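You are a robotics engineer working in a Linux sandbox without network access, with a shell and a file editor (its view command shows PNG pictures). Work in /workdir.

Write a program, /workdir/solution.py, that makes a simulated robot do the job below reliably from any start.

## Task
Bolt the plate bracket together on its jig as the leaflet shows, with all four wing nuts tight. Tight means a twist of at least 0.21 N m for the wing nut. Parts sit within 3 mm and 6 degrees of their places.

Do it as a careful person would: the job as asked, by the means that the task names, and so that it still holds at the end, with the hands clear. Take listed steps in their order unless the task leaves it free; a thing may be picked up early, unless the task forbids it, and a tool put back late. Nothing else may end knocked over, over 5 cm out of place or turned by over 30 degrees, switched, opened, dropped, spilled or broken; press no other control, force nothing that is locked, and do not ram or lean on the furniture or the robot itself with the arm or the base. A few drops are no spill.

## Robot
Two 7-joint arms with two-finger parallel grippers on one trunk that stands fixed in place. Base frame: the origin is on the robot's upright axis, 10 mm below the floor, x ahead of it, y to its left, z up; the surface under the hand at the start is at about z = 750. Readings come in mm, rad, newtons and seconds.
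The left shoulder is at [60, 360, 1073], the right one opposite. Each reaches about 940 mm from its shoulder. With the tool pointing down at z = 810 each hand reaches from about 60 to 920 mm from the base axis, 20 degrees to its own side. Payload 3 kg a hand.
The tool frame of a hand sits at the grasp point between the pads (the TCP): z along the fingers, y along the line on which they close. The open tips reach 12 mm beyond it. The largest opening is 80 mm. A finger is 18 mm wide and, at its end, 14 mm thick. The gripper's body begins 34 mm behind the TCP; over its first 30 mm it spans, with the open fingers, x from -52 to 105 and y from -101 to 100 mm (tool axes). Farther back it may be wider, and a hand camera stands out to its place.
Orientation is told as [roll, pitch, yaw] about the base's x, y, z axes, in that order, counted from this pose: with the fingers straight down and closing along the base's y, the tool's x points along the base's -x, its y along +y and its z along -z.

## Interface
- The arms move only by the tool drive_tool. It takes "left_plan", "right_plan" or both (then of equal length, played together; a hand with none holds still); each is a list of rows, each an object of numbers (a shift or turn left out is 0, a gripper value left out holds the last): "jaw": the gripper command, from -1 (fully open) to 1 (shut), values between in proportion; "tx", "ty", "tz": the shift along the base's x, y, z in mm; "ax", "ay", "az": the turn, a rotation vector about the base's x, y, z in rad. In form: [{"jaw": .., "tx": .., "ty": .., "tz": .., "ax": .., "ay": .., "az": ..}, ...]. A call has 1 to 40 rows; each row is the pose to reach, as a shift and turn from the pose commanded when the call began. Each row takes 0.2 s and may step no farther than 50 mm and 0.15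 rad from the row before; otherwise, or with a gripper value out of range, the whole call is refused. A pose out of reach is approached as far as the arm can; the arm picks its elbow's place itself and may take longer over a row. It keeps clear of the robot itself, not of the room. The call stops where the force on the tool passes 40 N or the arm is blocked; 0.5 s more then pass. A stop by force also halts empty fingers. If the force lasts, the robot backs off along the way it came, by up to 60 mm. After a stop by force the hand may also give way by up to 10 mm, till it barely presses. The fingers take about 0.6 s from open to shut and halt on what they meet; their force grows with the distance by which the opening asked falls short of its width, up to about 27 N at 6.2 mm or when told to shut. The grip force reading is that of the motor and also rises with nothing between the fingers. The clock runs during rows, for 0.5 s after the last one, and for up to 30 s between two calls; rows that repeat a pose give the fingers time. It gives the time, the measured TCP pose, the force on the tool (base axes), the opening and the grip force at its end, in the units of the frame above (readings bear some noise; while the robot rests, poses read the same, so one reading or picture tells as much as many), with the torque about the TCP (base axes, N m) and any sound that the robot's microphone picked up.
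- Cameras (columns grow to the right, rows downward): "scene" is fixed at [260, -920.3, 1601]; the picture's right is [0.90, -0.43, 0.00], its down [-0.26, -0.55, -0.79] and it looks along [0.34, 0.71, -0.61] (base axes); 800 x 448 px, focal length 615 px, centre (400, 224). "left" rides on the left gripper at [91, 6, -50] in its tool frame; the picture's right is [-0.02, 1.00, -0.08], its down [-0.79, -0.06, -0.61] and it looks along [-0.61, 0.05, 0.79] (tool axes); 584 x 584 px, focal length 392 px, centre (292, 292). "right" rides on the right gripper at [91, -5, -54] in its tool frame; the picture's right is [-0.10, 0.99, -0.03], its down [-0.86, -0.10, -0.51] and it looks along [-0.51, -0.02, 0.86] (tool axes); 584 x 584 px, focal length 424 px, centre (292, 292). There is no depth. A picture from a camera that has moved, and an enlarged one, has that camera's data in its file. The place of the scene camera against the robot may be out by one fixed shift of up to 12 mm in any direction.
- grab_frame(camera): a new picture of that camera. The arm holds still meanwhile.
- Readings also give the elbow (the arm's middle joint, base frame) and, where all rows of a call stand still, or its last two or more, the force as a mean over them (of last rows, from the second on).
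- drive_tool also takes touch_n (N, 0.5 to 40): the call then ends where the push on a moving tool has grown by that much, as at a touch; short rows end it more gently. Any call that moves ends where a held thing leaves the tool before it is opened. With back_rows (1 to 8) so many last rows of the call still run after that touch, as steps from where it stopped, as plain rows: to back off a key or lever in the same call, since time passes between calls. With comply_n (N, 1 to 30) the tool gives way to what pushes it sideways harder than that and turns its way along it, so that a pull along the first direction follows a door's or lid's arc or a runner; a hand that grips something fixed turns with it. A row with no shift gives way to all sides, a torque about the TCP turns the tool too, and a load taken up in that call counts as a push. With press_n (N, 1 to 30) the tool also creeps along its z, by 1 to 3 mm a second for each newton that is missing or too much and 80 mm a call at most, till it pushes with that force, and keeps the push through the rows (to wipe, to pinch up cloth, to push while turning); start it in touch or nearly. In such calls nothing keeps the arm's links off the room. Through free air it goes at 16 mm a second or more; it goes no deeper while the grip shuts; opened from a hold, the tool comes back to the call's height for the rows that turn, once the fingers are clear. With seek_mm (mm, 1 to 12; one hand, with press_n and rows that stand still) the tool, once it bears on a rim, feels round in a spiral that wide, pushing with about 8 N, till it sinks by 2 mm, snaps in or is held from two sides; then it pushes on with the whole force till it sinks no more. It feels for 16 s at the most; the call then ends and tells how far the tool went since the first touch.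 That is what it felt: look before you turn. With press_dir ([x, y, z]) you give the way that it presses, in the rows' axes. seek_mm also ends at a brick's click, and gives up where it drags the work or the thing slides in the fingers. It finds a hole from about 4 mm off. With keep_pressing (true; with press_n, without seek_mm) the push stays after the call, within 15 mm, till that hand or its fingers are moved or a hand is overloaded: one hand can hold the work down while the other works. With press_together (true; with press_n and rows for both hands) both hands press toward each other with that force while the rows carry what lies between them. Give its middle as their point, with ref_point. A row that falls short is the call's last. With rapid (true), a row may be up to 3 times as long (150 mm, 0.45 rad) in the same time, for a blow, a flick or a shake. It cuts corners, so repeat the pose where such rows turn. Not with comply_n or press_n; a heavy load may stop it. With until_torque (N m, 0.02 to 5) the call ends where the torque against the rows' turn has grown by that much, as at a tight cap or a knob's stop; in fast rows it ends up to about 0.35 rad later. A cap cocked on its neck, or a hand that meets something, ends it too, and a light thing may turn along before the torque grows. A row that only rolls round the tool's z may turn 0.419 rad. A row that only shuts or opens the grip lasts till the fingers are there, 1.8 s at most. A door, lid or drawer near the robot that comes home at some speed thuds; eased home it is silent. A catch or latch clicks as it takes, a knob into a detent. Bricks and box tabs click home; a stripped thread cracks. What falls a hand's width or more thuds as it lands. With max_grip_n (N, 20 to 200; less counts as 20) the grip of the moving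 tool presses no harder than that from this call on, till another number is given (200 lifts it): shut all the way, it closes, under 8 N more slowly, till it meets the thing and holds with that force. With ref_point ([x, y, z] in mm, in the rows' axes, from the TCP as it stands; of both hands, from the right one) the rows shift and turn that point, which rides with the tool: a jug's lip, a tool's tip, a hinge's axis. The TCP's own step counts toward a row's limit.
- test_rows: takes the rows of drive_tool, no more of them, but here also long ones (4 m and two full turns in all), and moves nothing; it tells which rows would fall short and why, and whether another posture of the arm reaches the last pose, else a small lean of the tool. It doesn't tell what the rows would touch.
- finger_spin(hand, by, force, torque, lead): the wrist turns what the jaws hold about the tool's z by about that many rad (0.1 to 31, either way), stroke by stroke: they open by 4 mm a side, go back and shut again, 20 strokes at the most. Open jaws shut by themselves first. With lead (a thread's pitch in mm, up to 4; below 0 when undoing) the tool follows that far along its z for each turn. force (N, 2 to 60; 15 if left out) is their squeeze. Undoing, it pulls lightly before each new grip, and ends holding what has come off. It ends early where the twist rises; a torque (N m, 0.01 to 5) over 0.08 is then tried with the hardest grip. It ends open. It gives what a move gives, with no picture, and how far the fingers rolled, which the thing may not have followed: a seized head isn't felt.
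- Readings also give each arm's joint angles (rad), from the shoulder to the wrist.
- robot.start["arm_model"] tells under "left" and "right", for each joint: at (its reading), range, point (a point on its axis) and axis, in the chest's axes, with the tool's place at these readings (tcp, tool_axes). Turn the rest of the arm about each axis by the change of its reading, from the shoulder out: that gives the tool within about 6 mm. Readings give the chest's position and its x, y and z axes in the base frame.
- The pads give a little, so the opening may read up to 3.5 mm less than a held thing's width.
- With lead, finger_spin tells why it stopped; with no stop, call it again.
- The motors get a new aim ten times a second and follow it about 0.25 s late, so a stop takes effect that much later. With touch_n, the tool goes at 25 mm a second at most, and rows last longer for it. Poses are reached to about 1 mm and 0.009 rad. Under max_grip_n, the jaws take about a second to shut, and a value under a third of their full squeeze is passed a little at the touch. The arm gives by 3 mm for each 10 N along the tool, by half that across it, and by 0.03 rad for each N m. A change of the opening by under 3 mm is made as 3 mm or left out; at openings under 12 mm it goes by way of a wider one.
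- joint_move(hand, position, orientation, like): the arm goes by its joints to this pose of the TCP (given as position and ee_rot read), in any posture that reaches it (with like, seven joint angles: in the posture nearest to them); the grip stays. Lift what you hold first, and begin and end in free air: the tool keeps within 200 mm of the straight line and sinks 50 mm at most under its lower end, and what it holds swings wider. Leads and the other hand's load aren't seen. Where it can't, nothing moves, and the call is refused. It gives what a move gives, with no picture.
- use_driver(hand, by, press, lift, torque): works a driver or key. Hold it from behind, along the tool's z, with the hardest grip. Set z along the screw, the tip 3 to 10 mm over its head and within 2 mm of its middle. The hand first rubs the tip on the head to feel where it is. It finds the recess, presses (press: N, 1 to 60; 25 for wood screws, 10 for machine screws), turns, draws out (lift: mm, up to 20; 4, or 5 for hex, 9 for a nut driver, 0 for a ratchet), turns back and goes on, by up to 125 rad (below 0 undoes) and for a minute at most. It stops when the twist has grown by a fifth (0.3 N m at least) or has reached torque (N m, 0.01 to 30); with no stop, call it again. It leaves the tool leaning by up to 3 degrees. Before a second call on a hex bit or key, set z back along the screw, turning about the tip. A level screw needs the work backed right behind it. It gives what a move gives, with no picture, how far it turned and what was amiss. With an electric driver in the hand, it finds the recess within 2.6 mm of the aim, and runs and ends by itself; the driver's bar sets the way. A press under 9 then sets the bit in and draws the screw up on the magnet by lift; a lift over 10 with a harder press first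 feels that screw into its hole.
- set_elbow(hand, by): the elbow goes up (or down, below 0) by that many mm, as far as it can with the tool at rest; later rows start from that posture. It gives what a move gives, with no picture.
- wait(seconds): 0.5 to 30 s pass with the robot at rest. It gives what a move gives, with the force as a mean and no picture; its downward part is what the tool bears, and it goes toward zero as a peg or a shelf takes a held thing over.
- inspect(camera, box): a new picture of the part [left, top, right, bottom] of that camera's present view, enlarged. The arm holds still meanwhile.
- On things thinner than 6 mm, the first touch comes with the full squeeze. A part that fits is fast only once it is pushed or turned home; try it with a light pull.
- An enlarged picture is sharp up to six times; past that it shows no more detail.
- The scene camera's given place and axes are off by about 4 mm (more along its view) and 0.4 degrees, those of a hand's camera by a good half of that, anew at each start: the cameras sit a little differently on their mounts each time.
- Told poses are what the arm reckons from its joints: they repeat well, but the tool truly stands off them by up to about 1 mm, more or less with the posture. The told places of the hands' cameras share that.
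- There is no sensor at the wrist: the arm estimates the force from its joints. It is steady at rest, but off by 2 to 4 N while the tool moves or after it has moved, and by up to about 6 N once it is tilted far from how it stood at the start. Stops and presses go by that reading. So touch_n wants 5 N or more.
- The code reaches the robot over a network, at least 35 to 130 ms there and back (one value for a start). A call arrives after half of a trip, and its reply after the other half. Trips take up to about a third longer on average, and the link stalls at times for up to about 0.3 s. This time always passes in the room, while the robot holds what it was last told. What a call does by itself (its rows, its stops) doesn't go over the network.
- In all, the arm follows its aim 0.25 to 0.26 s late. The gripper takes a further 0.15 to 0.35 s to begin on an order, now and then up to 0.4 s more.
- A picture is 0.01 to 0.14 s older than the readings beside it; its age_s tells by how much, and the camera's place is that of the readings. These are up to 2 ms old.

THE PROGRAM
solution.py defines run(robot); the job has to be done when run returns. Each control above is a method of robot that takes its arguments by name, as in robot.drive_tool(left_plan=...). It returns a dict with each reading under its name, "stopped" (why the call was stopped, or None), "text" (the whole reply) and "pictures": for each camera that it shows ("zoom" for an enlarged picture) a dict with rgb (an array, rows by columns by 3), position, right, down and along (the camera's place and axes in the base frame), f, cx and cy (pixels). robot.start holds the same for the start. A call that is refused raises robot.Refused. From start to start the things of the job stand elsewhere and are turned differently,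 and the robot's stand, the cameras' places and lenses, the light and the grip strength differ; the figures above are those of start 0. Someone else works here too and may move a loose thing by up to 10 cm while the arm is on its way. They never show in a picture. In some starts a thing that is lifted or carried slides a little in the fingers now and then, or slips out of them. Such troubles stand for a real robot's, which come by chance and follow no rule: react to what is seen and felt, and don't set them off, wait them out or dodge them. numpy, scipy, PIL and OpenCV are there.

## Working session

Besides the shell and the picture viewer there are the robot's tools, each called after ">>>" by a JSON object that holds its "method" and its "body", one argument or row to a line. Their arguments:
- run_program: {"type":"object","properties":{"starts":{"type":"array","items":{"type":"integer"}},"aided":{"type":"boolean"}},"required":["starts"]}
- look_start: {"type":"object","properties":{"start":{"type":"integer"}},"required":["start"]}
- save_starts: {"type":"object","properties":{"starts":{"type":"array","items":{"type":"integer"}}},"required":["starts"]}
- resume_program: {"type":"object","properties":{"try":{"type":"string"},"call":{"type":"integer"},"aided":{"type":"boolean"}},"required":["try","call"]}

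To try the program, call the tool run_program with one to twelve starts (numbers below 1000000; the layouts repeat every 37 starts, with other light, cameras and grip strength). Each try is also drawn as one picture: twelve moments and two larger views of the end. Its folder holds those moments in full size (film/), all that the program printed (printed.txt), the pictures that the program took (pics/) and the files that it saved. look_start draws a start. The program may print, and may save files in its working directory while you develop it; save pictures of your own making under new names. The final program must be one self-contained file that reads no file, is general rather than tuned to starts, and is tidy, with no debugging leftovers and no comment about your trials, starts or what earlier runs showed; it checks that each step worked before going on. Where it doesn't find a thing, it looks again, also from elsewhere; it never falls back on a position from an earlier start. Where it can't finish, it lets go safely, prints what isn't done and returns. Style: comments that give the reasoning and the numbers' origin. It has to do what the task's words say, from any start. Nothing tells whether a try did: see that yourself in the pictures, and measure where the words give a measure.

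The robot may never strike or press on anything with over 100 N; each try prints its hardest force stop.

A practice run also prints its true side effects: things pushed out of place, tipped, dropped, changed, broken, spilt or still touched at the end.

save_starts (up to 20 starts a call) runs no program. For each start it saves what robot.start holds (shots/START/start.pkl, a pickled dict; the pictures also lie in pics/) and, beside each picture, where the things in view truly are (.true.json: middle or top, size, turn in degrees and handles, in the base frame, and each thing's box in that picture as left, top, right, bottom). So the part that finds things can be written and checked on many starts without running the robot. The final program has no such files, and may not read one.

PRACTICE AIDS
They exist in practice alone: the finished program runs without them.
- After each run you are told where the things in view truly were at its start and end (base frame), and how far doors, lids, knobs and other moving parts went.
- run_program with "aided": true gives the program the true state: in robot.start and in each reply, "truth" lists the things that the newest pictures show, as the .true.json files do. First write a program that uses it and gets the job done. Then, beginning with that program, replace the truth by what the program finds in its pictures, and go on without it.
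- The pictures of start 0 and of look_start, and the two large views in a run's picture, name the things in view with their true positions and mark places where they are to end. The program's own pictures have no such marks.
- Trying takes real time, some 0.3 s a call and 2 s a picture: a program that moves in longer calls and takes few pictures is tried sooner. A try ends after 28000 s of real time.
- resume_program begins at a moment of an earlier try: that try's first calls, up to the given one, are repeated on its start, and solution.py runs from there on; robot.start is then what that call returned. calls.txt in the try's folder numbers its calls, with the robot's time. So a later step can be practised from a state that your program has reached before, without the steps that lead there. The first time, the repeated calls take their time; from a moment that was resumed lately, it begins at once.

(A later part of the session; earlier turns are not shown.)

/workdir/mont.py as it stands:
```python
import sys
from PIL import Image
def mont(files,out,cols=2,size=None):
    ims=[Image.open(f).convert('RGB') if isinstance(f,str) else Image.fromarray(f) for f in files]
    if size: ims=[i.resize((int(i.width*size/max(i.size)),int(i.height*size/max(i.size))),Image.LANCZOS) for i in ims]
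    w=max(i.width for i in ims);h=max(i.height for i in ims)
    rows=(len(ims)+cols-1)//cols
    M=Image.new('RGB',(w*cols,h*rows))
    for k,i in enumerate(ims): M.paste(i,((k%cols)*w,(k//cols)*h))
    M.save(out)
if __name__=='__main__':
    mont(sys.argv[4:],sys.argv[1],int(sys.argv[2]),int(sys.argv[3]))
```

```bash
cd /workdir && cat src/a_base.py src/b_shape.py src/c_kit.py src/d_view.py
```

```text
"""Bolts the plate bracket together on its jig.

The leaflet's order: four bolts head down into the jig's sockets, a plate, the felt liner,
four spacers, the second plate, four washers, and four wing nuts, which are then tightened.

The hand cameras find things by fitting models of them to the edges in their pictures. A list
of what lies where is kept, and each move is planned from it: measure a part, take it, and fit
it, or first set it down upright or at a better place. A step that doesn't work out raises a
Setback; the hand is then emptied, the bench is looked at again, and the next move is planned.
"""

import collections
import contextlib
import copy
import functools
import itertools

import cv2
import numpy as np
from scipy.ndimage import maximum_filter1d
from scipy.optimize import least_squares, linprog
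from scipy.spatial.transform import Rotation

# ---------------------------------------------------------------------------
# Poses: 4x4 matrices in the base frame, mm and rad.
# ---------------------------------------------------------------------------

UP = np.array([0.0, 0.0, 1.0])
DEG = np.pi / 180


def shift(x, y=None, z=None):
    pose = np.eye(4)
    pose[:3, 3] = x if y is None else (x, y, z)
    return pose


def turn(x, y=None, z=None):
    pose = np.eye(4)
    pose[:3, :3] = cv2.Rodrigues(np.array(x if y is None else (x, y, z), float))[0]
    return pose


def inverse(pose):
    back = np.eye(4)
    back[:3, :3] = pose[:3, :3].T
    back[:3, 3] = -pose[:3, :3].T @ pose[:3, 3]
    return back


def apply(pose, points):
    return np.asarray(points, float) @ pose[:3, :3].T + pose[:3, 3]


def rotvec(pose):
    return Rotation.from_matrix(pose[:3, :3]).as_rotvec()


def placed(pose, point):
    """The pose's orientation at another point."""
    pose = pose.copy()
    pose[:3, 3] = point
    return pose


def about(point, rotation):
    """The motion that turns things about a point."""
    return shift(point) @ rotation @ shift(-np.asarray(point))


def unit(vector):
    return vector / np.maximum(np.linalg.norm(vector, axis=-1, keepdims=True), 1e-9)


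def wrap(angle, period=2 * np.pi):
    return (angle + period / 2) % period - period / 2


def heading(vector):
    return np.arctan2(vector[1], vector[0])


def tilt(pose):
    return np.arccos(np.clip(pose[2, 2], -1, 1))


def aligning(a, b):
    """The shortest turn that takes direction a to direction b."""
    axis = np.cross(a, b)
    return turn(unit(axis) * np.arctan2(np.linalg.norm(axis), np.dot(a, b)))


DOWN = turn(0, np.pi, 0)  # fingers straight down, hand camera on the robot's side
YAWS = [turn(0, 0, k * 15 * DEG) for k in range(24)]


# ---------------------------------------------------------------------------
# Shapes: unions of convex solids, with the edges that a camera can see.
# ---------------------------------------------------------------------------

def ring(radius, z, corners=24, x=0.0, y=0.0):
    angles = np.arange(corners) * 2 * np.pi / corners
    return np.c_[x + radius * np.cos(angles), y + radius * np.sin(angles), np.full(corners, z)]


def oblong(half_x, half_y, z, radius=0.0, x=0.0, y=0.0):
    """A rectangle, its corners rounded by the radius."""
    points = []
    for quarter, (sx, sy) in enumerate(((1, 1), (-1, 1), (-1, -1), (1, -1))):
        for angle in (quarter + np.linspace(0, 1, 5 if radius else 1)) * np.pi / 2:
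            points.append((x + sx * (half_x - radius) + radius * np.cos(angle),
                           y + sy * (half_y - radius) + radius * np.sin(angle), z))
    return np.array(points)


def prism(outline, height):
    return outline, outline + height * UP


def block(xs, ys, zs):
    return prism(oblong(np.ptp(xs) / 2, np.ptp(ys) / 2, min(zs), 0, np.mean(xs), np.mean(ys)), np.ptp(zs))


class Shape:
    """Solids are pairs of outlines joined corner by corner. Rims are outlines
    drawn on a face (the mouths of holes), each with that face's normal."""

    def __init__(self, solids, rims=(), spacing=0.8):
        self.solids, self.rims, self.spacing = solids, rims, spacing
        self.planes = []
        edges = []
        for low, high in solids:
            middle = (low.mean(0) + high.mean(0)) / 2
            low_next, high_next = np.roll(low, -1, 0), np.roll(high, -1, 0)
            sides = unit(np.cross(low_next - low, high - low))
            sides *= np.sign(np.sum(sides * (low - middle), 1))[:, None]
            cap = unit(np.cross(low, low_next).sum(0))
            cap *= np.sign(cap @ (high[0] - middle))
            self.planes.append((np.vstack([sides, cap, -cap]),
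                                np.r_[np.sum(sides * low, 1), cap @ high[0], -cap @ low[0]]))
            for i, side in enumerate(sides):
                edges += [(low[i], low_next[i], side, -cap), (high[i], high_next[i], side, cap),
                          (low[i], high[i], side, sides[i - 1])]
        for outline, normal in rims:
            edges += [(a, b, normal, np.zeros(3)) for a, b in zip(outline, np.roll(outline, -1, 0))]
        samples = []
        for a, b, one, other in edges:
            count = max(1, round(np.linalg.norm(b - a) / spacing))
            samples += [(a + (b - a) * (k + 0.5) / count, unit(b - a), one, other) for k in range(count)]
        self.points, self.tangents, self.one, self.other = np.array(samples).transpose(1, 0, 2)
        self.sharp = np.sum(self.one * self.other, 1) < np.cos(40 * DEG)
        self.corners = np.vstack([np.vstack(solid) for solid in solids])
        self.middle = (self.corners.min(0) + self.corners.max(0)) / 2
        self.radius = np.linalg.norm(self.corners - self.middle, axis=1).max()

    def hides(self, points, eye):
        """Which points have a solid between them and the eye (all in the shape's frame)."""
        hidden = np.zeros(len(points), bool)
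        for normals, offsets in self.planes:
            room = offsets - 0.03 - points @ normals.T  # shrunk, so that no edge hides itself
            rate = (eye - points) @ normals.T
            crossing = room / np.where(np.abs(rate) < 1e-9, 1e-9, rate)
            hidden |= np.where(rate < 0, crossing, 0).max(1) < np.where(rate < 0, 1, crossing).min(1)
        return hidden

    def distance(self, points):
        """A lower bound of each point's distance from the shape; below 0 inside."""
        return np.min([(points @ normals.T - offsets).max(1) for normals, offsets in self.planes], 0)

    def edges(self, pose, eye):
        """Points and tangents of the outline and the creases seen from the eye."""
        eye = apply(inverse(pose), eye)
        one = np.sum((eye - self.points) * self.one, 1) > 0
        other = np.sum((eye - self.points) * self.other, 1) > 0
        seen = np.flatnonzero((one ^ other) | (self.sharp & one & other))
        seen = seen[~self.hides(self.points[seen], eye)]
        # Edges seen end-on would crowd into a few pixels and count many times over.
        cells = np.round(unit(self.points[seen] - eye) * np.linalg.norm(self.middle - eye) / (0.7 * self.spacing))
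        seen = seen[np.sort(np.unique(cells @ (1, 1e4, 1e8), return_index=True)[1])]
        return apply(pose, self.points[seen]), self.tangents[seen] @ pose[:3, :3].T

    def ragged(self, pose):
        return False


# ---------------------------------------------------------------------------
# The kit, measured in close-up pictures. A part's frame has its origin in the
# middle of its foot and z up as it is assembled. The board's frame lies on the
# board's top under the middle of the jig, y along the row of sockets.
# ---------------------------------------------------------------------------

HEX = 1 / np.sqrt(3)  # a hexagon's corner radius for each mm across its flats
STATIONS = (-90.0, -30.0, 30.0, 90.0)  # sockets along the jig, holes along the plates
TABLE = -9.0
TABLE_EDGE = -255.0
TABLE_END = 580.0
JIG_TOP = 10.0
SOCKET_TOP = 21.6
SOCKET_FLOOR = 17.8
REST_TOP = 14.0
PEG_TOP = 9.7
BOLT_LENGTH = 38.8
BRACKET_TOP = 73.0  # that of a wing nut on its bolt's tip
PITCH = 1.0  # of an M6 thread
PEGS = [shift(-86, -170 - 58 * k, 0) for k in range(4)]
WOOD_RINGS = [shift(55, -170 - 58 * k, 0) for k in range(4)]
CRADLES = [shift(-136, 0, REST_TOP)] + [shift(-40, y, REST_TOP) @ turn(0, 0, np.pi / 2) for y in (200, 310)]
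RESTS = [cradle @ shift(0, y, -REST_TOP) for cradle in CRADLES for y in (-60, 60)]  # two bear each sheet
LABEL = oblong(9, 60, 0, 0, -210.5)
SLOT_RIMS = [oblong(2.5, 15, 3, 2.4, x, y) for x in (-17, 17) for y in (-60, 60)]
WING = np.array([(4, 1.1), (10.9, 3.3), (16.1, 11.1), (15.3, 14.8), (13.4, 16.5), (9.1, 15.9), (4, 6.1)])


def tube(radius, bore, height):
    """The solid and the two rims of a bored cylinder."""
    return [prism(ring(radius, 0), height)], [(ring(bore, 0), -UP), (ring(bore, height), UP)]


def sheet(thickness, slots):
    holes = [ring(3.6, thickness, 24, 0, y) for y in STATIONS]
    return Shape([prism(oblong(28, 104, 0, 9), thickness)], [(rim, UP) for rim in holes + slots], 2.0)


def wing_nut():
    hub, rims = tube(6.5, 3.25, 8.0)
    wings = [tuple(np.c_[side * WING[:, 0], np.full(len(WING), y), WING[:, 1]] for y in (-1.27, 1.27))
             for side in (1, -1)]
    return Shape(hub + wings, rims)


def bolt_end(length, radius=3.0):
    """The chamfered end of a bolt's shank, as far as it stands out."""
    chamfer = ring(radius, BOLT_LENGTH + 2 - radius)
    return [(ring(radius, BOLT_LENGTH - length), chamfer), (chamfer, ring(2, BOLT_LENGTH))]


class BoltShape(Shape):
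    """A camera sees into a lying bolt's thread: the outline is ragged, and slimmer on average."""

    def __init__(self):
        head = [prism(ring(10 * HEX, 0, 6), 3.9)]
        super().__init__(head + bolt_end(BOLT_LENGTH - 3.9))
        self.slim = Shape(head + bolt_end(BOLT_LENGTH - 3.9, 2.7))

    def ragged(self, pose):
        return abs(pose[2, 2]) < 0.8

    def edges(self, pose, eye):
        return self.slim.edges(pose, eye) if self.ragged(pose) else super().edges(pose, eye)

    @staticmethod
    def thread(pose, eye):
        """Points all over the shank, and the way that the thread runs there."""
        across = np.tile(unit(np.cross(pose[:3, 2], pose[:3, 3] - eye)), (70, 1))
        axis = apply(pose, np.outer(np.linspace(6, BOLT_LENGTH - 2, 70), UP))
        return axis + np.resize((-1.6, 0, 1.6), (70, 1)) * across, across


def leaflet():
    """A card that leans back, with the frame and the dark panel that are printed on it."""
    lean = turn(0, -60 * DEG, 0)
    drawn = [oblong(133, 205, 0, 0, 141), oblong(34, 92.5, 0, 0, 46, -102.5)]
    return Shape([tuple(apply(lean, face) for face in block((0, 305), (-214, 214), (-1, 0)))],
                 [(apply(lean, outline), lean[:3, 2]) for outline in drawn], 6)


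BOARD = Shape([block((-225, 104), (-389, 389), (TABLE, 0))], [(LABEL, UP)], 2)
JIG = Shape([block((-45, 45), (-120, 120), (0, JIG_TOP))]
            + [prism(ring(10.4, JIG_TOP, 24, 0, y), SOCKET_TOP - JIG_TOP) for y in STATIONS], spacing=4)
BRACKET = Shape([block((-45, 45), (-120, 120), (0, BRACKET_TOP))], spacing=50)
SOCKET = Shape([prism(ring(10.4, JIG_TOP), SOCKET_TOP - JIG_TOP)], [(ring(10.6 * HEX, SOCKET_TOP, 6), UP)], 0.6)
WOOD_RING = Shape(*tube(11, 6.5, 5))
PEG = Shape([prism(ring(5.3, 0), PEG_TOP), prism(ring(2.3, PEG_TOP), 2)])
REST = Shape([block((-18, 18), (-4.2, 4.2), (0, REST_TOP))])
LEAFLET = leaflet()
SLOTS = Shape([prism(rim, 0.01) for rim in SLOT_RIMS], spacing=2)
BOLT_TIP = Shape(bolt_end(6), spacing=0.4)
BOLT_SHANK = Shape(bolt_end(32))  # as far as it stands out of the first plate
# Bolt and washer are of one metal, so the bolt's end alone is hard to make out on it.
BOLT_IN_WASHER = Shape(bolt_end(6.4) + [prism(ring(9, BOLT_LENGTH - 8), 1.6)],
                       [(ring(3.3, BOLT_LENGTH - 6.4), UP)], 0.5)


class Kind:
    """A kind of part: how many there are, in how many turns about its axis it looks the
    same (24 for round), and how else it can lie or lean, as (tilt, roll) in degrees."""

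    def __init__(self, name, shape, count, fold, lying=(), leaning=()):
        self.name, self.shape, self.count, self.fold = name, shape, count, fold
        self.height = shape.corners[:, 2].max()
        yaws = [turn(0, 0, yaw * DEG) for yaw in np.arange(0, 360, 7.5 if self.height > 30 else 15)]
        self.standing = [self.resting(yaw) for yaw in YAWS[:24 // fold]]
        self.lying, self.leaning = ([self.resting(yaw @ turn(0, lean * DEG, 0) @ turn(0, 0, roll * DEG))
                                     for lean, roll in attitudes for yaw in yaws] for attitudes in (lying, leaning))
        self.steady_tilts = np.array([0] + [lean * DEG for lean, _ in lying])

    def rests_level(self, pose, slack=8):
        """Whether the part could stay in this attitude on a level top, give or take so many degrees."""
        return np.abs(self.steady_tilts - tilt(pose)).min() < slack * DEG

    def resting(self, attitude):
        """The pose with its middle over the origin and its lowest point on z = 0."""
        pose = placed(attitude, 0) @ shift(-self.shape.middle)
        return shift(0, 0, -apply(pose, self.shape.corners)[:, 2].min()) @ pose


BOLT = Kind("bolt", BoltShape(), 4, 6, [(93.4, 30)], [(lean, 30) for lean in (20, 45, 70, 116, 140, 165)])
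PLATE = Kind("plate", sheet(3, SLOT_RIMS), 2, 2)
LINER = Kind("liner", sheet(5, []), 1, 2)
SPACER = Kind("spacer", Shape(*tube(9, 3.5, 16)), 4, 24, [(90, 0)], [(lean, 0) for lean in range(15, 90, 15)])
WASHER = Kind("washer", Shape(*tube(9, 3.3, 1.6)), 4, 24, [], [(lean, 0) for lean in range(15, 75, 15)])
NUT = Kind("wing nut", wing_nut(), 4, 2,  # it rests on its hub and one wing, both wings, or the wings alone
           [(90, 73), (90, 90), (90, 107), (120, 90), (180, 0)],
           itertools.product(range(20, 161, 28), range(0, 180, 30)))
SHEETS, SMALL_PARTS = (PLATE, LINER), (BOLT, SPACER, WASHER, NUT)

# A part that is there has about 0.85 of its edges borne out; clutter seldom gives more than 0.45.
FAINT, HINTED, SEEN, SURE = 0.25, 0.38, 0.5, 0.72


class Part:
    def __init__(self, kind, pose, support, eye=None):
        self.kind, self.shape, self.pose, self.support = kind, kind.shape, pose, support
        self.eye = eye  # as long as it has been seen from one place only
        self.seat = None  # once it is fitted
        self.staged = False  # set down by the robot where it is easy to take
        self.failed_grips = []
        self.stuck = False  # no way to move it was found

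    @property
    def middle(self):
        return apply(self.pose, self.shape.middle)

    @property
    def certain(self):
        """Whether one view is proof enough of it."""
        return self.support > SURE and self.kind.rests_level(self.pose)

    @property
    def upright(self):
        return tilt(self.pose) < 25 * DEG or self.kind in (PLATE, LINER, WASHER)

    def among(self, parts):
        """Whether one of the parts is of this one's kind and fills its place."""
        return any(np.linalg.norm(other.middle - self.middle) < 8 + self.shape.radius / 8
< truncated lines 346-374 >
...picture, its camera's pose and the (shape, pose) pairs known to block it."""

    def __init__(self, rgb, focal, centre, pose, screens=()):
        self.rgb, self.focal, self.centre, self.pose = rgb, focal, np.array(centre), pose
        self.screens = list(screens)
        self.reductions = {}

    @property
    def eye(self):
        return self.pose[:3, 3]

    def gradients(self):
        """Scaled so that 1 is a faint edge: three times the picture's grain."""
        across, down = crisp_gradients(self.rgb.astype(np.float32))
        grain = np.percentile(np.sqrt((across ** 2 + down ** 2).sum(2))[::3, ::3], 40)
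        return np.array([across, down]) / max(3 * grain, 0.8)

    def edge_pixels(self):
        """A mask of thin edges, and the direction across the edge at each pixel."""
        across, down = self.gradients
        xx, yy, xy = (across * across).sum(2), (down * down).sum(2), (across * down).sum(2)
        strength, angle = np.sqrt(xx + yy), np.arctan2(2 * xy, xx - yy) / 2
        thin = cv2.Canny(*[(100 * strength * part).astype(np.int16) for part in (np.cos(angle), np.sin(angle))],
                         100, 160, L2gradient=True)
        return (thin > 0) & (strength > 0.3 * cv2.dilate(strength, np.ones((15, 15), np.uint8))), angle

    @property
    def strong_edges(self):
        """Edges without the ragged rims of shadows, which are under 6 grey levels a pixel."""
        return self.edge_pixels[0] & (np.square(self.gradients).sum((0, 3)) > 2.5 ** 2)

    def masked(self, mask):
        """The view with the edges under a mask left out of any search."""
        view = View(self.rgb, self.focal, self.centre, self.pose, self.screens)
        view.gradients, view.edge_pixels = self.gradients, (self.edge_pixels[0] & (mask == 0), self.edge_pixels[1])
        return view

    def edge_distances(self):
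        """For each of 12 directions, the distance (px) to the nearest edge that runs so."""
        edges, angle = self.edge_pixels
        distances = np.array([cv2.distanceTransform(
            (~(edges & (np.abs(wrap(angle - k * np.pi / 12, np.pi)) < 20 * DEG))).astype(np.uint8), cv2.DIST_L2, 3)
            for k in range(12)])
        distances[:, [0, -1]] = distances[:, :, [0, -1]] = 999  # the border stands for all that is beyond it
        return np.minimum(distances, 999)

    def seen_from(self, frame):
        """The same picture, with its poses counted from another frame."""
        view = copy.copy(self)
        view.pose = inverse(frame) @ self.pose
        view.screens = [(shape, inverse(frame) @ pose) for shape, pose in self.screens]
        return view

    def smoothed(self, shape, pose):
        """The view in which a shape's outline is smooth: pixels of a third of its pitch blur a thread away."""
        factor = round(PITCH / 3 / self.pixel_size(pose[:3, 3]))
        if factor < 2 or not shape.ragged(pose):
            return self
        if factor not in self.reductions:
            self.reductions[factor] = View(cv2.resize(self.rgb, None, None, 1 / factor, 1 / factor, cv2.INTER_AREA),
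                                           self.focal / factor, self.centre / factor, self.pose)
        view = self.reductions[factor]
        view.pose, view.screens = self.pose, self.screens
        return view

    def project(self, points):
        local = apply(inverse(self.pose), points)
        return self.centre + self.focal * local[..., :2] / np.maximum(local[..., 2:], 1)

    def fill(self, mask, solids, pose):
        for solid in solids:
            outline = self.project(apply(pose, np.vstack(solid))).clip(-30000, 30000)
            cv2.fillConvexPoly(mask, cv2.convexHull(outline.astype(np.int32)), 1)

    def traced(self, shape, pose, margin):
        """For each of 12 directions, the pixels within the margin (mm) of an edge of the shape that runs about so."""
        masks = np.zeros((12, *self.rgb.shape[:2]), np.uint8)
        points, tangents = shape.edges(pose, self.eye)
        pixels = self.project(points)
        for point, pixel, direction in itertools.compress(zip(points, pixels, self.directions(points, tangents)),
                                                          self.frames(pixels)):
            for near in np.arange(direction - 1, direction + 2) % 12:
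                cv2.circle(masks[near], pixel.astype(int).tolist(), int(1 + margin / self.pixel_size(point)), 1, -1)
        return masks

    def directions(self, points, tangents):
        """In which of the 12 directions edges run in the picture."""
        along = self.project(points + 0.1 * tangents) - self.project(points)
        return np.round(np.arctan2(along[:, 0], -along[:, 1]) * 12 / np.pi).astype(int) % 12

    def frames(self, pixels):
        return np.all((pixels > 4) & (pixels < np.array(self.rgb.shape[1::-1]) - 4), -1)

    def shows(self, points):
        seen = self.frames(self.project(points))
        for shape, pose in self.screens:
            back = inverse(pose)
            seen[seen] = ~shape.hides(apply(back, points[seen]), apply(back, self.eye))
        return seen

    def edge_offsets(self, shape, pose, reach):
        """For each visible edge point of the shape: the direction across the edge
        and across the line of sight, and how far that way (mm, up to the reach)
        the picture has an edge; NaN where it has none."""
        points, tangents = shape.edges(pose, self.eye)
        seen = self.shows(points)
        points, tangents = points[seen], tangents[seen]
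        if not len(points):
            return points, tangents, np.zeros(0)
        sideways = unit(np.cross(tangents, points - self.eye))
        pixels = self.project(points)
        along = unit(self.project(points + 0.1 * tangents) - pixels)
        normals = along[:, ::-1] * (1, -1)
        scale = np.sum((self.project(points + 0.1 * sideways) - pixels) * normals, 1) / 0.1
        span = max(2.0, reach * np.median(np.abs(scale)))
        steps = np.arange(-np.ceil(span) - 1, np.ceil(span) + 2)
        lines = pixels[:, None] + steps[:, None] * normals[:, None]
        across, down = (sample(gradient, lines) for gradient in self.gradients)
        nx, ny = normals.T[:, :, None, None]
        strength = np.linalg.norm(across * nx + down * ny, axis=2)
        askew = np.linalg.norm(across * ny - down * nx, axis=2)[:, 1:-1]
        before, here, after = strength[:, :-2], strength[:, 1:-1], strength[:, 2:]
        # The filter rings: a strong edge has side lobes of a fifth of its height.
        crest = cv2.dilate(strength, np.ones((1, 13), np.uint8))[:, 1:-1]
        peak = (here >= before) & (here > after) & (here > 1) & (here > 1.5 * askew) & (here > 0.3 * crest)
        merit = peak * np.minimum(here, 4) ** 0.5 * np.exp(-(steps[1:-1] / span) ** 2)
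        rows, best = np.arange(len(points)), merit.argmax(1)
        before, here, after = before[rows, best], here[rows, best], after[rows, best]
        found = steps[best + 1] + 0.5 * (before - after) / np.minimum(before - 2 * here + after, -1e-6)
        return points, sideways, np.where(merit[rows, best] > 0, found / scale, np.nan)

    def on_level(self, pixels, z):
        """Where the lines of sight through the pixels meet a height."""
        flat = (np.asarray(pixels, float) - self.centre) / self.focal
        rays = np.concatenate([flat, np.ones_like(flat[..., :1])], -1) @ self.pose[:3, :3].T
        return self.eye + rays * (z - self.eye[2]) / np.minimum(rays[..., 2:], -1e-3)

    def nearness(self, points, tangents, shifts, slack):
        """For each shift, how near (0 to 1) edge points come to edges in the picture that run their way."""
        seen = np.flatnonzero(self.shows(points))
        if len(seen) < 0.2 * len(points):
            return np.zeros(len(shifts))
        seen = seen[np.linspace(0, len(seen) - 1, 70).astype(int)]
        points, directions = points[seen], self.directions(points[seen], tangents[seen])
        local = (apply(inverse(self.pose), points).T[:, None].astype(np.float32)
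                 + (shifts @ self.pose[:3, :3]).T[..., None].astype(np.float32))
        columns, rows = (np.clip(np.float32(self.centre[k]) + np.float32(self.focal) * local[k] / local[2], 0,
                                 self.rgb.shape[1 - k] - 1).astype(int) for k in (0, 1))
        gaps = self.edge_distances[directions, rows, columns] * np.float32(self.pixel_size(points.mean(0)) / slack)
        return np.mean(1 / (1 + gaps ** 2), 1)

    def likeness(self, shape, pose, shifts, slack):
        """For each shift of the pose, how much (0 to 1) the picture looks like the shape."""
        outline = self.smoothed(shape, pose).nearness(*shape.edges(pose, self.eye), shifts, slack)
        return self.with_thread(outline, shape, pose, shifts)

    def with_thread(self, score, shape, pose, shifts):
        """A lying bolt mirrors what it lies on and has little outline; its thread makes up for that."""
        if shape.ragged(pose):
            return 0.6 * score + 0.4 * self.nearness(*shape.thread(pose, self.eye), shifts, PITCH / 2)
        return score

    def pixel_size(self, point):
        return np.linalg.norm(point - self.eye) / self.focal

    def support(self, shape, pose):
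        """The share of the shape's visible edges that the picture bears out. The direction that is
        borne out least counts half: any long straight edge bears out those that run its way."""
        view = self.smoothed(shape, pose)
        slack = max(0.22, 0.9 * view.pixel_size(pose[:3, 3]))
        _, sideways, offsets = view.edge_offsets(shape, pose, slack)
        borne = np.abs(offsets) < slack
        share = borne.sum() / max(len(borne), 20)
        points, tangents = shape.edges(pose, self.eye)
        seen, every = ((across @ self.pose[:3, :3] @ ring(1, 0).T) ** 4
                       for across in (sideways, unit(np.cross(tangents, points - self.eye))))
        shares = share + (borne - share) @ seen / np.maximum(every.sum(0), 1)  # hidden edges count as average
        return np.max(self.with_thread((shares.mean() + shares.min()) / 2, shape, pose, np.zeros((1, 3))))

    def allows(self, shape, pose):
        """Whether a small part is all in the picture, isn't seen edge-on (any two lines look like
        that) and has few edges on it that aren't its own. Only a bolt has more: its thread."""
        inside = np.zeros(self.rgb.shape[:2], np.uint8)
        self.fill(inside, shape.solids, pose)
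        stray, edges = inside * ~self.traced(shape, pose, 1).any(0), self.strong_edges
        plain = stray[edges].sum() <= 0.35 * cv2.dilate(inside, np.ones((5, 5), np.uint8))[edges].sum()
        return (self.frames(self.project(apply(pose, shape.corners))).all() and (plain or shape is BOLT.shape)
                and inside.sum() * self.pixel_size(pose[:3, 3]) ** 2 > 100)


def edge_equations(view, shape, pose, reach):
    """Weighted equations for a small shift and turn of the shape about its middle."""
    points, sideways, offsets = view.edge_offsets(shape, pose, reach)
    found = np.isfinite(offsets)
    points, sideways, offsets = points[found], sideways[found], offsets[found]
    noise = max(reach / 3, 0.5 * view.pixel_size(pose[:3, 3]))
    weights = 1 / np.sqrt(noise ** 2 + offsets ** 2) / 3  # neighbours' errors are alike: 9 count as one
    return points, sideways * weights[:, None], offsets * weights


def fit(views, shape, guess, doubt, reach=2.0):
    """Move the shape's edges onto the pictures' edges. The doubt is that of the guess:
    three shifts and three turns in the base's axes. Gives the pose and its support."""
    pose, moved = guess, np.zeros(6)
    stiffness = np.diag(1 / np.square(doubt))
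    for width in np.repeat(np.geomspace(reach, 0.3, 4), 2):
        middle = apply(pose, shape.middle)
        normal, pull = stiffness.copy(), -stiffness @ moved
        for view in views:
            points, sideways, offsets = edge_equations(view.smoothed(shape, pose), shape, pose, width)
            rows = np.c_[sideways, np.cross(points - middle, sideways)]
            normal += rows.T @ rows
            pull += rows.T @ offsets
        step = np.linalg.solve(normal, pull)
        moved += step
        pose = shift(step[:3]) @ about(middle, turn(step[3:])) @ pose
    return pose, np.mean([view.support(shape, pose) for view in views])


def grid(reach, step, axes=(0, 1)):
    """Shifts that fill a square or a cube along the axes."""
    line = np.arange(-int(reach / step), int(reach / step) + 1) * step
    shifts = np.zeros((len(line) ** len(axes), 3))
    shifts[:, axes] = list(itertools.product(line, repeat=len(axes)))
    return shifts


def search(views, shape, guesses, shifts, doubt, slack=1.0, tries=4):
    """The best fit among the guessed poses, each tried at all the shifts."""
    ranked = []
    for guess in guesses:
        likeness = sum(view.likeness(shape, guess, shifts, slack) for view in views)
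        ranked.append((likeness.max(), shift(shifts[likeness.argmax()]) @ guess))
    ranked.sort(key=lambda entry: -entry[0])
    return max((fit(views, shape, guess, doubt, 1.5 * slack) for _, guess in ranked[:tries]),
               key=lambda result: result[1])


def tumble(views, shape, pose, doubt, spans):
    """Fit a part that may lean on something: try attitudes up to each span (rad) from the best one so far."""
    best = fit(views, shape, pose, doubt, 1)
    for span in spans:
        while best[1] < SURE:
            middle = apply(best[0], shape.middle)
            guesses = [about(middle, turn(angles)) @ best[0]
                       for angles in itertools.product(np.linspace(-span, span, 5), repeat=3)]
            slack = np.sqrt(span * shape.radius / 11)
            other = search(views, shape, guesses, slack * grid(3, 1, range(1 + len(views))), doubt, slack)
            if other[1] < best[1] + 0.03:
                break
            best = other
    return best


def calibrate(views, shape, sightings):
    """Find the error of a camera's told mount from one landmark's pose as each view has
    it: all lines of sight must meet in one point. Gives the correction and that point."""
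    rays = [unit(apply(inverse(view.pose) @ pose, shape.corners.max(0) * UP)) for view, pose in zip(views, sightings)]
    point = np.mean([apply(pose, shape.corners.max(0) * UP) for pose in sightings], 0)

    def misfit(x):
        correction = shift(x[:3]) @ turn(x[3:6])
        misses = [np.cross(ray, apply(inverse(view.pose @ correction), x[6:])) for view, ray in zip(views, rays)]
        # Readings are steady to 0.1 mm; the mount is told to a few mm and 0.25 degrees.
        return np.r_[np.ravel(misses) / 0.15, x[:3] / 4, x[3:6] / 0.004]

    result = least_squares(misfit, np.r_[np.zeros(6), point], loss="soft_l1", f_scale=2)
    return shift(result.x[:3]) @ turn(result.x[3:6]), result.x[6:], result.fun[:-6] * 0.15
```

```bash
cd /workdir && cat tmp/t.py; cat dev.py; W=150 ./lg 060 340 155 200; cat build.sh; cat extra.py; cat zdebug.py
```

```text
import sys; sys.path.insert(0,'/workdir')
from dev import *
R=Run('060_start340');b=R.bench(183)
ims=[]
for c in (174,183,140):
    v=R.view(c);p=R.P[c][4][0]
    print(c,R.bd(p))
    for dz in (0,2) if c!=174 else (0,):
      out=[]
      for y in range(-30,30,6):
        q,s=fit([v],BOLT.shape,shift(0,0,dz)@p@turn(0,0,y*DEG),(.5,.5,.5,.02,.02,.03),1);out.append('%d:%.2f'%(y,s))
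      print(dz,' '.join(out))
    ce=v.project(apply(p,(0,0,5)));h=int(15/v.pixel_size(p[:3,3]))
    ims.append(np.vstack([cv2.resize(cv2.getRectSubPix(im,(2*h,2*h),tuple(map(float,ce))),(400,400)) for im in (v.rgb,draw(v,[(BOLT.shape,p)]))]))
cv2.imwrite('tmp/m.jpg',np.hstack(ims)[...,::-1])
from scipy.spatial import cKDTree
import glob,pickle,sys,json,time
exec(''.join(open(f).read() for f in sorted(glob.glob('/workdir/src/[a-y]_*.py'))))
from mont import mont
np.set_printoptions(suppress=True,linewidth=200,precision=3)
def draw(v,items,im=None):
    im=v.rgb.copy() if im is None else im
    for sh,pose in items:
        P,s,o=v.edge_offsets(sh,pose,0.3)
        for p,k in zip(v.project(P),o):
            cv2.circle(im,(int((p[0]-.5)*16),int((p[1]-.5)*16)),20,(0,255,0) if abs(k)<max(.22,.9*v.pixel_size(pose[:3,3])) else (255,0,0),-1,cv2.LINE_AA,4)
    return im
def plan_view(v,c,half,s=15,grid=5,frame=np.eye(4)):
    g=(np.arange(2*half*s)+.5)/s-half
    X,Y=np.meshgrid(g,-g)
    im=sample(v.rgb,v.project(apply(shift(c)@frame,np.stack([X,Y,0*X],-1))))
    ov=im.copy()
    if grid:
      for k in range(-(half//grid)*grid,half+1,grid):
        i=int((k+half)*s);cv2.line(ov,(i,0),(i,9999),(255,0,0));cv2.line(ov,(0,i),(9999,i),(255,0,0))
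      im=cv2.addWeighted(im,.7,ov,.3,0)
      for k in range(-(half//grid)*grid,half+1,grid):
        i=int((k+half)*s);cv2.putText(im,str(k),(i,10),0,.35,(255,255,0));cv2.putText(im,str(-k),(0,i),0,.35,(255,255,0))
    return im
def fitdims(views,make,x,pose,doubt,its=4,reach=0.5):
    x=np.array(x,float)
    pose,s=fit(views,make(x),pose,doubt,2.0)
    for it in range(its):
        sh=make(x);pose,s=fit(views,sh,pose,doubt,0.8)
        A=[];B=[]
        alts=[make(x+0.002*e) for e in np.eye(len(x))]
        for v in views:
            P,S,O=edge_equations(v,sh,pose,reach)
            Pl=apply(inverse(pose),P)
            cols=[np.sum(((al.points[cKDTree(al.points).query(Pl)[1]]-Pl)@pose[:3,:3].T).clip(-.004,.004)*S,1)/0.002 for al in alts]
            A.append(np.c_[S,np.cross(P-pose[:3,3],S),np.array(cols).T]);B.append(O)
        A=np.vstack(A);B=np.concatenate(B)
        d=np.linalg.solve(A.T@A+np.diag(1/np.r_[doubt,np.ones(len(x))]**2),A.T@B)
        x+=d[6:];pose=shift(d[:3])@about(pose[:3,3],turn(d[3:6]))@pose
    return x,pose,s
def mkview(t):
    return View(*t[:4],[(FINGER,p) for p in t[4]])
def load(n,run='010'):
    B,VS=pickle.load(open(f'runs/{run}_start{n}/V.pkl','rb'));return B,{k:mkview(t) for k,t in VS.items()}
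import os
KINDS={k.name:k for k in SHEETS+SMALL_PARTS}
class Run:
    def __init__(s,name):
        s.dir=glob.glob(f'/workdir/runs/{name}')[0];s.S,s.P=pickle.load(open(s.dir+'/states.pkl','rb'))
        s.files=sorted(glob.glob(s.dir+'/pics/*zoom*.png')+glob.glob(s.dir+'/pics/*zoom*.jpg'),key=lambda f:int(os.path.basename(f).split('_')[0]));s.calls=sorted(s.P)
    def view(s,c):
        f,ce,p,fi,_=s.P[c]
        return mkview((cv2.imread(s.files[s.calls.index(c)])[...,::-1].copy(),f,ce,p,fi))
    def bench(s,c):
        st=s.S[max(k for k in s.S if k<=c) if c>=min(s.S) else min(s.S)];b=Bench(st['board'],st['leaflet'])
        for key in ('loose','fitted'):
            for n,pose,su,sg in st[key]:
                p=Part(KINDS[n],pose,su);p.staged=sg[0] if isinstance(sg,tuple) else sg;getattr(b,key).append(p)
        s.B=b;return b
    def bd(s,p):
        q=inverse(s.B.board)@p
        return '%s t%.1f y%.1f'%(q[:3,3].round(1),tilt(q)/DEG,heading(q[:,2] if tilt(q)>1 else q[:,0])/DEG)
def arms(n=0):
    class R: start=pickle.load(open(f'/workdir/shots/{n}/start.pkl','rb'))
    A=[Arm(R,'left'),Arm(R,'right')]
    for a in A: a.stations=dict.fromkeys(STATIONS)
    return A
156 lower -> -0.5 R [-140.7 -240.0 36.76] lean6 roll-13
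159 identify -> [-140.0 -240.2 19.31] bolt [-140.0 -240.1 0.1 ] t0.5 y0.4 []
159 choose bolt [90. 17.8]
159 move -> fit bolt at [-140.0 -240.1 0.05] t0.5 y0.4 cost 0.0 grip 0.0 L [-140.2 -240.2 37.05] lean0 roll-56
164 measure -> left [-140.6 -239.5 0.81] t0.1 y0.3 [0.84]
164 move -> fit bolt at [-140.6 -239.5 0.01] t0.1 y0.3 cost 0.0 grip 0.0 L [-140.7 -239.5 37.01] lean0 roll-56
168 lower -> 0.0 L [-140.7 -239.5 37.01] lean0 roll-56
171 pick -> w 4.3 hold [0.5 0.0 37.15]
174 check_hold -> [-2.3 -0.2 0.44] [0.1 1.1 2.32] [0.64]
175 line_up -> part at [0.7 90.6 24.55] t0.3 y0.1 [0.64, 0.6]
176 . {'touch_n': 8.0} F [-2.3, -1.9, 2.0] T [0.25, -0.2, 0.07] w 4.6 at [2.8 92.4 58.72] ['stopped in row 4 (left hand): the force on the tool change
177 lower -> 4.3 L [1.4 92.8 54.34] lean1 roll-83
178 . {'press_n': 6, 'seek_mm': 2.5} F [-3.3, -1.0, 1.3] T [0.19, -0.23, -0.05] w 4.6 at [1.9 90.8 57.52] ['the left tool went since the first touch: 
179 . {'touch_n': 8.0} F [-3.0, -0.8, 1.1] T [0.18, -0.28, 0.0] w 4.6 at [1.7 90.9 57.32] ['stopped in row 2 (left hand): the force on the tool change
179 lower -> 2.9 L [1.9 90.8 54.34] lean1 roll-83
183 note_fitted -> bolt 4 real 434
183 fit -> ['[1.1 91.0 17.9 ] t0.9 y0.1'] [0.53]
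183 choose plate [0. 21.6]
183 move -> fit plate at [-36.2 310.5 13.56] t0.1 y69.6 cost 0.1 grip 0.0 L [-36.2 310.5 20.01] lean0 roll-32
183 move -> fit plate at [-137.5 -0.6 13.97] t0.1 y2.7 cost 0.1 grip 0.0 L [-137.6 -0.6 20.45] lean0 roll-72
187 measure -> left [-137.4 -0.9 13.46] t0.1 y2.7 [0.87]
187 move -> fit plate at [-137.4 -0.9 13.46] t0.1 y2.7 cost 0.0 grip 0.0 L [-137.4 -0.9 19.89] lean0 roll-72
191 lower -> -0.7 L [-137.4 -0.9 19.89] lean0 roll-72
194 pick -> w 54.8 hold [0.0 -0. 5.78]
196 check_hold -> [-0.4 -0.2 -0.46] [-0.2 0.1 -0.02] [0.72]
197 line_up -> part at [1.4 0.4 59.51] t0.2 y0.5 [0.72]
198 lower -> 1.9 L [1.3 1.1 27.07] lean0 roll-77
#!/bin/bash
# build.sh [final | TRY CALL] ; extra.py is appended to development builds
cd /workdir
if [ "$1" = final ]; then cat src/[a-y]_*.py > solution.py; else
cat src/[a-y]_*.py zdebug.py extra.py > solution.py
if [ -n "$1" ]; then python3 - $1 $2 >> solution.py <<'P'
import sys,pickle,zlib,base64
s=pickle.load(open(f'/workdir/runs/{sys.argv[1]}/states.pkl','rb'))[0][int(sys.argv[2])];s['call']=int(sys.argv[2])
print('D.state=%r'%base64.b64encode(zlib.compress(pickle.dumps(s))))
P
fi; fi
python3 -c "import solution" && wc -l solution.py
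D.stop=lambda j,k,s: D.sim>3500


# ---- development aids (not part of the final program) ----
import pickle, time, traceback, builtins, base64, zlib
np.set_printoptions(suppress=True, linewidth=220, precision=2)
class D: job=None; depth=0; n=0; calls=0; t0=time.time(); sim=0; log=None; last=None; views=[]; stop=None; drop={}; seed=0; loaded=None; fuse=0; state=None
def log(*a):
    if D.log is None: D.log=open('log.txt','w')
    builtins.print('%4d %6.1f'%(D.calls,D.sim),'  '*D.depth,*a,file=D.log,flush=True)
def print(*a):
    log('!!',*a)
    if not str(a[0]).startswith('Trying'): builtins.print('[%d]'%D.calls,*a)
def bd(p):
    q=inverse(D.job.bench.board)@p
    return '%s t%.1f y%.1f'%(q[:3,3],tilt(q)/DEG,heading(q[:,0])/DEG)
def tl(arm,p):
    l,r=arm.attitude(p);return '%s %s lean%.0f roll%.0f'%(arm.side[0].upper(),apply(inverse(D.job.bench.board),p[:3,3]),np.linalg.norm(l)/DEG,r/DEG)
def dbg(v,items,name=''):
    im=v.rgb.copy()
    for sh,pose in items:
        P,s,o=v.edge_offsets(sh,pose,0.3)
        for p,k in zip(v.project(P),o):
            cv2.circle(im,(int((p[0]-.5)*16),int((p[1]-.5)*16)),28,(0,255,0) if abs(k)<max(.22,.9*v.pixel_size(pose[:3,3])) else (255,0,0),-1,cv2.LINE_AA,4)
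    cv2.putText(im,f'{v.call} {name}',(5,28),0,1,(255,0,255),2);cv2.imwrite(f'd{v.call:04d}.jpg',im[...,::-1])
class Spy:
    def __init__(s,r): D.rng=np.random.default_rng(int(abs(r.start['left_position'][0]*1000+sum(p['f'] for p in r.start['pictures'].values())*77))+D.seed);s.r=r;s.start=r.start;s.Refused=r.Refused
    def __getattr__(s,n):
        def f(**k):
            key='left_plan' if 'left_plan' in k else 'right_plan';arm=D.job and D.job.arms[key=='right_plan'];r=None
            if n=='drive_tool' and arm.load and set(k)=={key} and arm.width>1 and 'jaw' not in k[key][0]:
                if D.loaded is not arm.grip: D.loaded=arm.grip;D.fuse=D.rng.integers(3,32) if D.rng.random()<D.drop.get(arm.load.kind.name,0) else 9999
                if D.fuse<len(k[key]) and 'start_nut' not in [e.name for e in traceback.extract_stack()]:
                    rows=k[key][:D.fuse+3];rows[max(0,D.fuse-2)]['jaw']=1-max(arm.width+12,20)/40;D.calls+=2;D.fuse=9999
                    s.r.drive_tool(**{key:rows});r=s.r.drive_tool(**{key:[{'jaw':1},{'jaw':1}]});r['stopped']='INJECTED'
                D.fuse-=len(k[key])
            if r is None: D.calls+=1;r=getattr(s.r,n)(**k)
            D.sim=r.get('time_s',D.sim)
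            opts={a:b for a,b in k.items() if not a.endswith('_plan')}
            if n not in ('inspect','grab_frame') and (set(opts)-{'touch_n'} or r['stopped'] or 'sound' in r['text']):
                side=k.get('hand') or ('left' if 'left_plan' in k else 'right')
                log('.',n,opts,'F',r.get(side+'_wrist_force'),'T',r.get(side+'_torque'),'w',r.get(side+'_width'),'at',apply(inverse(D.job.bench.board),r.get(side+'_position',[0,0,0])),[l[:110] for l in r['text'].split('\n') if not l.startswith(('left_','right_','chest','time_s')) and 'joints allow' not in l] or '')
            return r
        return f
def spy(cls,name,after=None,before=None):
    f=getattr(cls,name)
    def g(*a,**k):
        if before: log(name,before(*a,**k))
        D.depth+=1;t=time.process_time()
        try: r=f(*a,**k)
        finally: D.depth-=1
        if after:
            s=after(r,*a,**k)
            if s is not None: log(name,'->',s,'(%.1fs)'%(time.process_time()-t))
        return r
    setattr(cls,name,g)
_fit=fit
def fit(views,shape,guess,doubt,reach=2.0):
    r=_fit(views,shape,guess,doubt,reach)
    for v in views:
        if hasattr(v,'fits') and (len(views)>1 or r[1]>v.fits.get(id(shape),(0,0,-1))[2]): v.fits[id(shape)]=(shape,v.base@inverse(v.pose)@r[0],r[1])
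    return r
def flush(keep=0):
    while len(D.views)>keep:
        v=D.views.pop(0);F=sorted(v.fits.values(),key=lambda e:-e[2]);v.screens=v.screens[:2]
        dbg(v,[e[:2] for k,e in enumerate(F) if k==0 or e[2]>.5],' '.join('%.2f'%e[2] for e in F))
        POSES[v.call]=(v.focal,v.centre,v.pose,[p for s,p in v.screens],[e[1] for e in F])
POSES={}
def _look(v,*a):
    v.call=D.calls;v.fits={};v.base=v.pose;D.views.append(v);flush(5)
def sup(): return [round(float(e[2]),2) for e in D.views[-1].fits.values()]
def mv(m): return 'none' if m.grip is None else '%s %s at %s cost %.2f grip %.2f %s'%(m.use,m.part.kind.name,bd(m.part.pose),m.cost,m.grip.cost,tl(m.grip.arm,m.grip.tool))
def _hold(s,arm,*a): D.hold=arm.hold;return 'w %.1f'%arm.width
spy(Arm,'look',_look)
spy(Arm,'settle_at',lambda r,a,p,*v:'%s %s'%(a.error(p)[:3],a.error(p)[3:]/DEG))
spy(Bench,'identify',lambda r,b,v,p,k:'%s %s %s'%(apply(inverse(b.board),p),r and r.kind.name+' '+bd(r.pose),sup()))
spy(Bench,'identify_sheet',lambda r,*a:r and '%s %s %.2f'%(r.kind.name,bd(r.pose),r.support))
spy(Planner,'move',lambda r,*a:mv(r))
spy(Planner,'nudge',lambda r,*a:'none' if r is None else '%s %s way %s'%(tl(r.arm,r.tool),r.press,r.way@D.job.bench.board[:3,:3]))
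spy(Lookout,'see_jig',lambda r,s,arm:'%s %s %s'%(arm.side,bd(r),sup()))
spy(Lookout,'measure',lambda r,s,arm,*a,**k:'%s %s %s'%(arm.side,None if r is None else bd(r),sup()))
spy(Lookout,'calibrate',lambda r,s,arm,*a:'%s %s %s'%(r,arm.correction[:3,3],rotvec(arm.correction)*1000))
spy(Lookout,'survey',lambda r,s,*a:[k.name for k in s.bench.missing(SHEETS+SMALL_PARTS)],lambda *a:'')
spy(Fitter,'pick',lambda r,s,p,g:'w %.1f hold %s'%(g.arm.width,g.arm.hold[:3,3]),lambda s,p,g:'')
spy(Fitter,'check_hold',lambda r,s,arm,*a:'%s %s %s'%(apply(arm.hold,arm.load.shape.middle)-apply(D.hold,arm.load.shape.middle),rotvec(arm.hold@inverse(D.hold))/DEG,sup()),_hold)
spy(Fitter,'lower',lambda r,s,arm,p,*a:'%.2f %s'%(r,tl(arm,p)))
spy(Fitter,'line_up',lambda r,s,pl,arm:'part at %s %s'%(bd(arm.pose@arm.hold),sup()))
spy(Fitter,'fit',lambda r,*a:'%s %s'%([bd(e[1]) for e in D.views[-1].fits.values()],sup()))
spy(Fitter,'stroke',lambda r,s,arm,nut,*a:'%s seen %s %s now %s'%(r,[bd(e[1]) for e in D.views[-1].fits.values()],sup(),bd(nut.pose)))
spy(Fitter,'note_fitted',lambda r,s,p,seat:'%s %d real %.0f'%(p.kind.name,len(s.bench.fitted),time.time()-D.t0))
_drive=Arm.drive
def drive(arm,poses,*a,**k):
    s=arm.aim;r=_drive(arm,poses,*a,**k);e=arm.error(poses[-1]);B=inverse(D.job.bench.board)
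    if not hasattr(D,'trace'): D.trace=open('trace.txt','w')
    builtins.print(D.calls,'%.1f'%D.sim,arm.side[0],'at',apply(B,arm.pose[:3,3]).round(1),'r%.0f'%(arm.attitude(arm.pose)[1]/DEG),'step',(poses[-1]-s)[:3,3].round(1),'err',e[:3].round(1),(e[3:]/DEG).round(1),'F',arm.force,arm.torque[2],'w',arm.width,'q',arm.joints.round(1),'STOP' if r else '',file=D.trace,flush=True)
    return r
Arm.drive=drive
KINDS={k.name:k for k in SHEETS+SMALL_PARTS}
def snapshot(j):
    b=j.bench;P=lambda L:[(p.kind.name,p.pose,p.support,(p.staged,p.seat)) for p in L]
    return dict(board=b.board,leaflet=b.fixtures[1][1],loose=P(b.loose),fitted=P(b.fitted),arms=[(a.correction,a.stations,a.aim,a.mount,a in j.out) for a in j.arms])
def restore(j,s):
    j.knocked=True
    j.bench=Bench(s['board'],s['leaflet'])
    for key in ('loose','fitted'):
        for n,pose,su,st in s[key]:
            p=Part(KINDS[n],pose,su);p.staged,p.seat=st if isinstance(st,tuple) else (st,list(_steps())[len(j.bench.fitted)][1] if key=='fitted' else None);getattr(j.bench,key).append(p)
    j.out=set();j.bench.searched=True
    for a,e in zip(j.arms,s['arms']):
        a.correction,a.stations,a.aim,a.mount,o=e
        a.easy_posture=np.array([0.2,-0.1,0.1,2.2,0,1,0.3])
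        if o: j.out.add(a)
STATES={}
def _choose(j,kind=NUT,seat=np.eye(4)):
    STATES[D.calls]=snapshot(j)
    if D.stop and D.stop(j,kind,seat): raise SystemExit
    return '%s %s'%(kind.name,seat[1:3,3])
spy(Job,'choose',None,_choose)
spy(Job,'tighten',None,_choose)
spy(Job,'check_stack',None,lambda *a:'')
spy(Job,'__init__',lambda r,j,*a:setattr(D,'job',j))
_run=run;_steps=steps
def run(robot):
    global steps
    if D.state:
        s=pickle.loads(zlib.decompress(base64.b64decode(D.state)));D.calls=s['call']
        def fb(j):
            restore(j,s)
            for arm in sorted(j.arms,key=lambda a:a not in j.out):
                j.go_to_see(arm, apply(j.bench.board, JIG.corners[4:8]), 290, angles=(24,));arm.overview=arm.aim;arm.jig_seen=j.see_jig(arm)
        Fitter.find_bench=fb
    try: _run(Spy(robot))
    except SystemExit: pass
    except Exception: print(traceback.format_exc()[-330:])
    flush();pickle.dump((STATES,POSES),open('states.pkl','wb'))
    import resource;print('fitted',len(D.job.bench.fitted),'real %.0f'%(time.time()-D.t0),'MB',resource.getrusage(0).ru_maxrss//1024)
```

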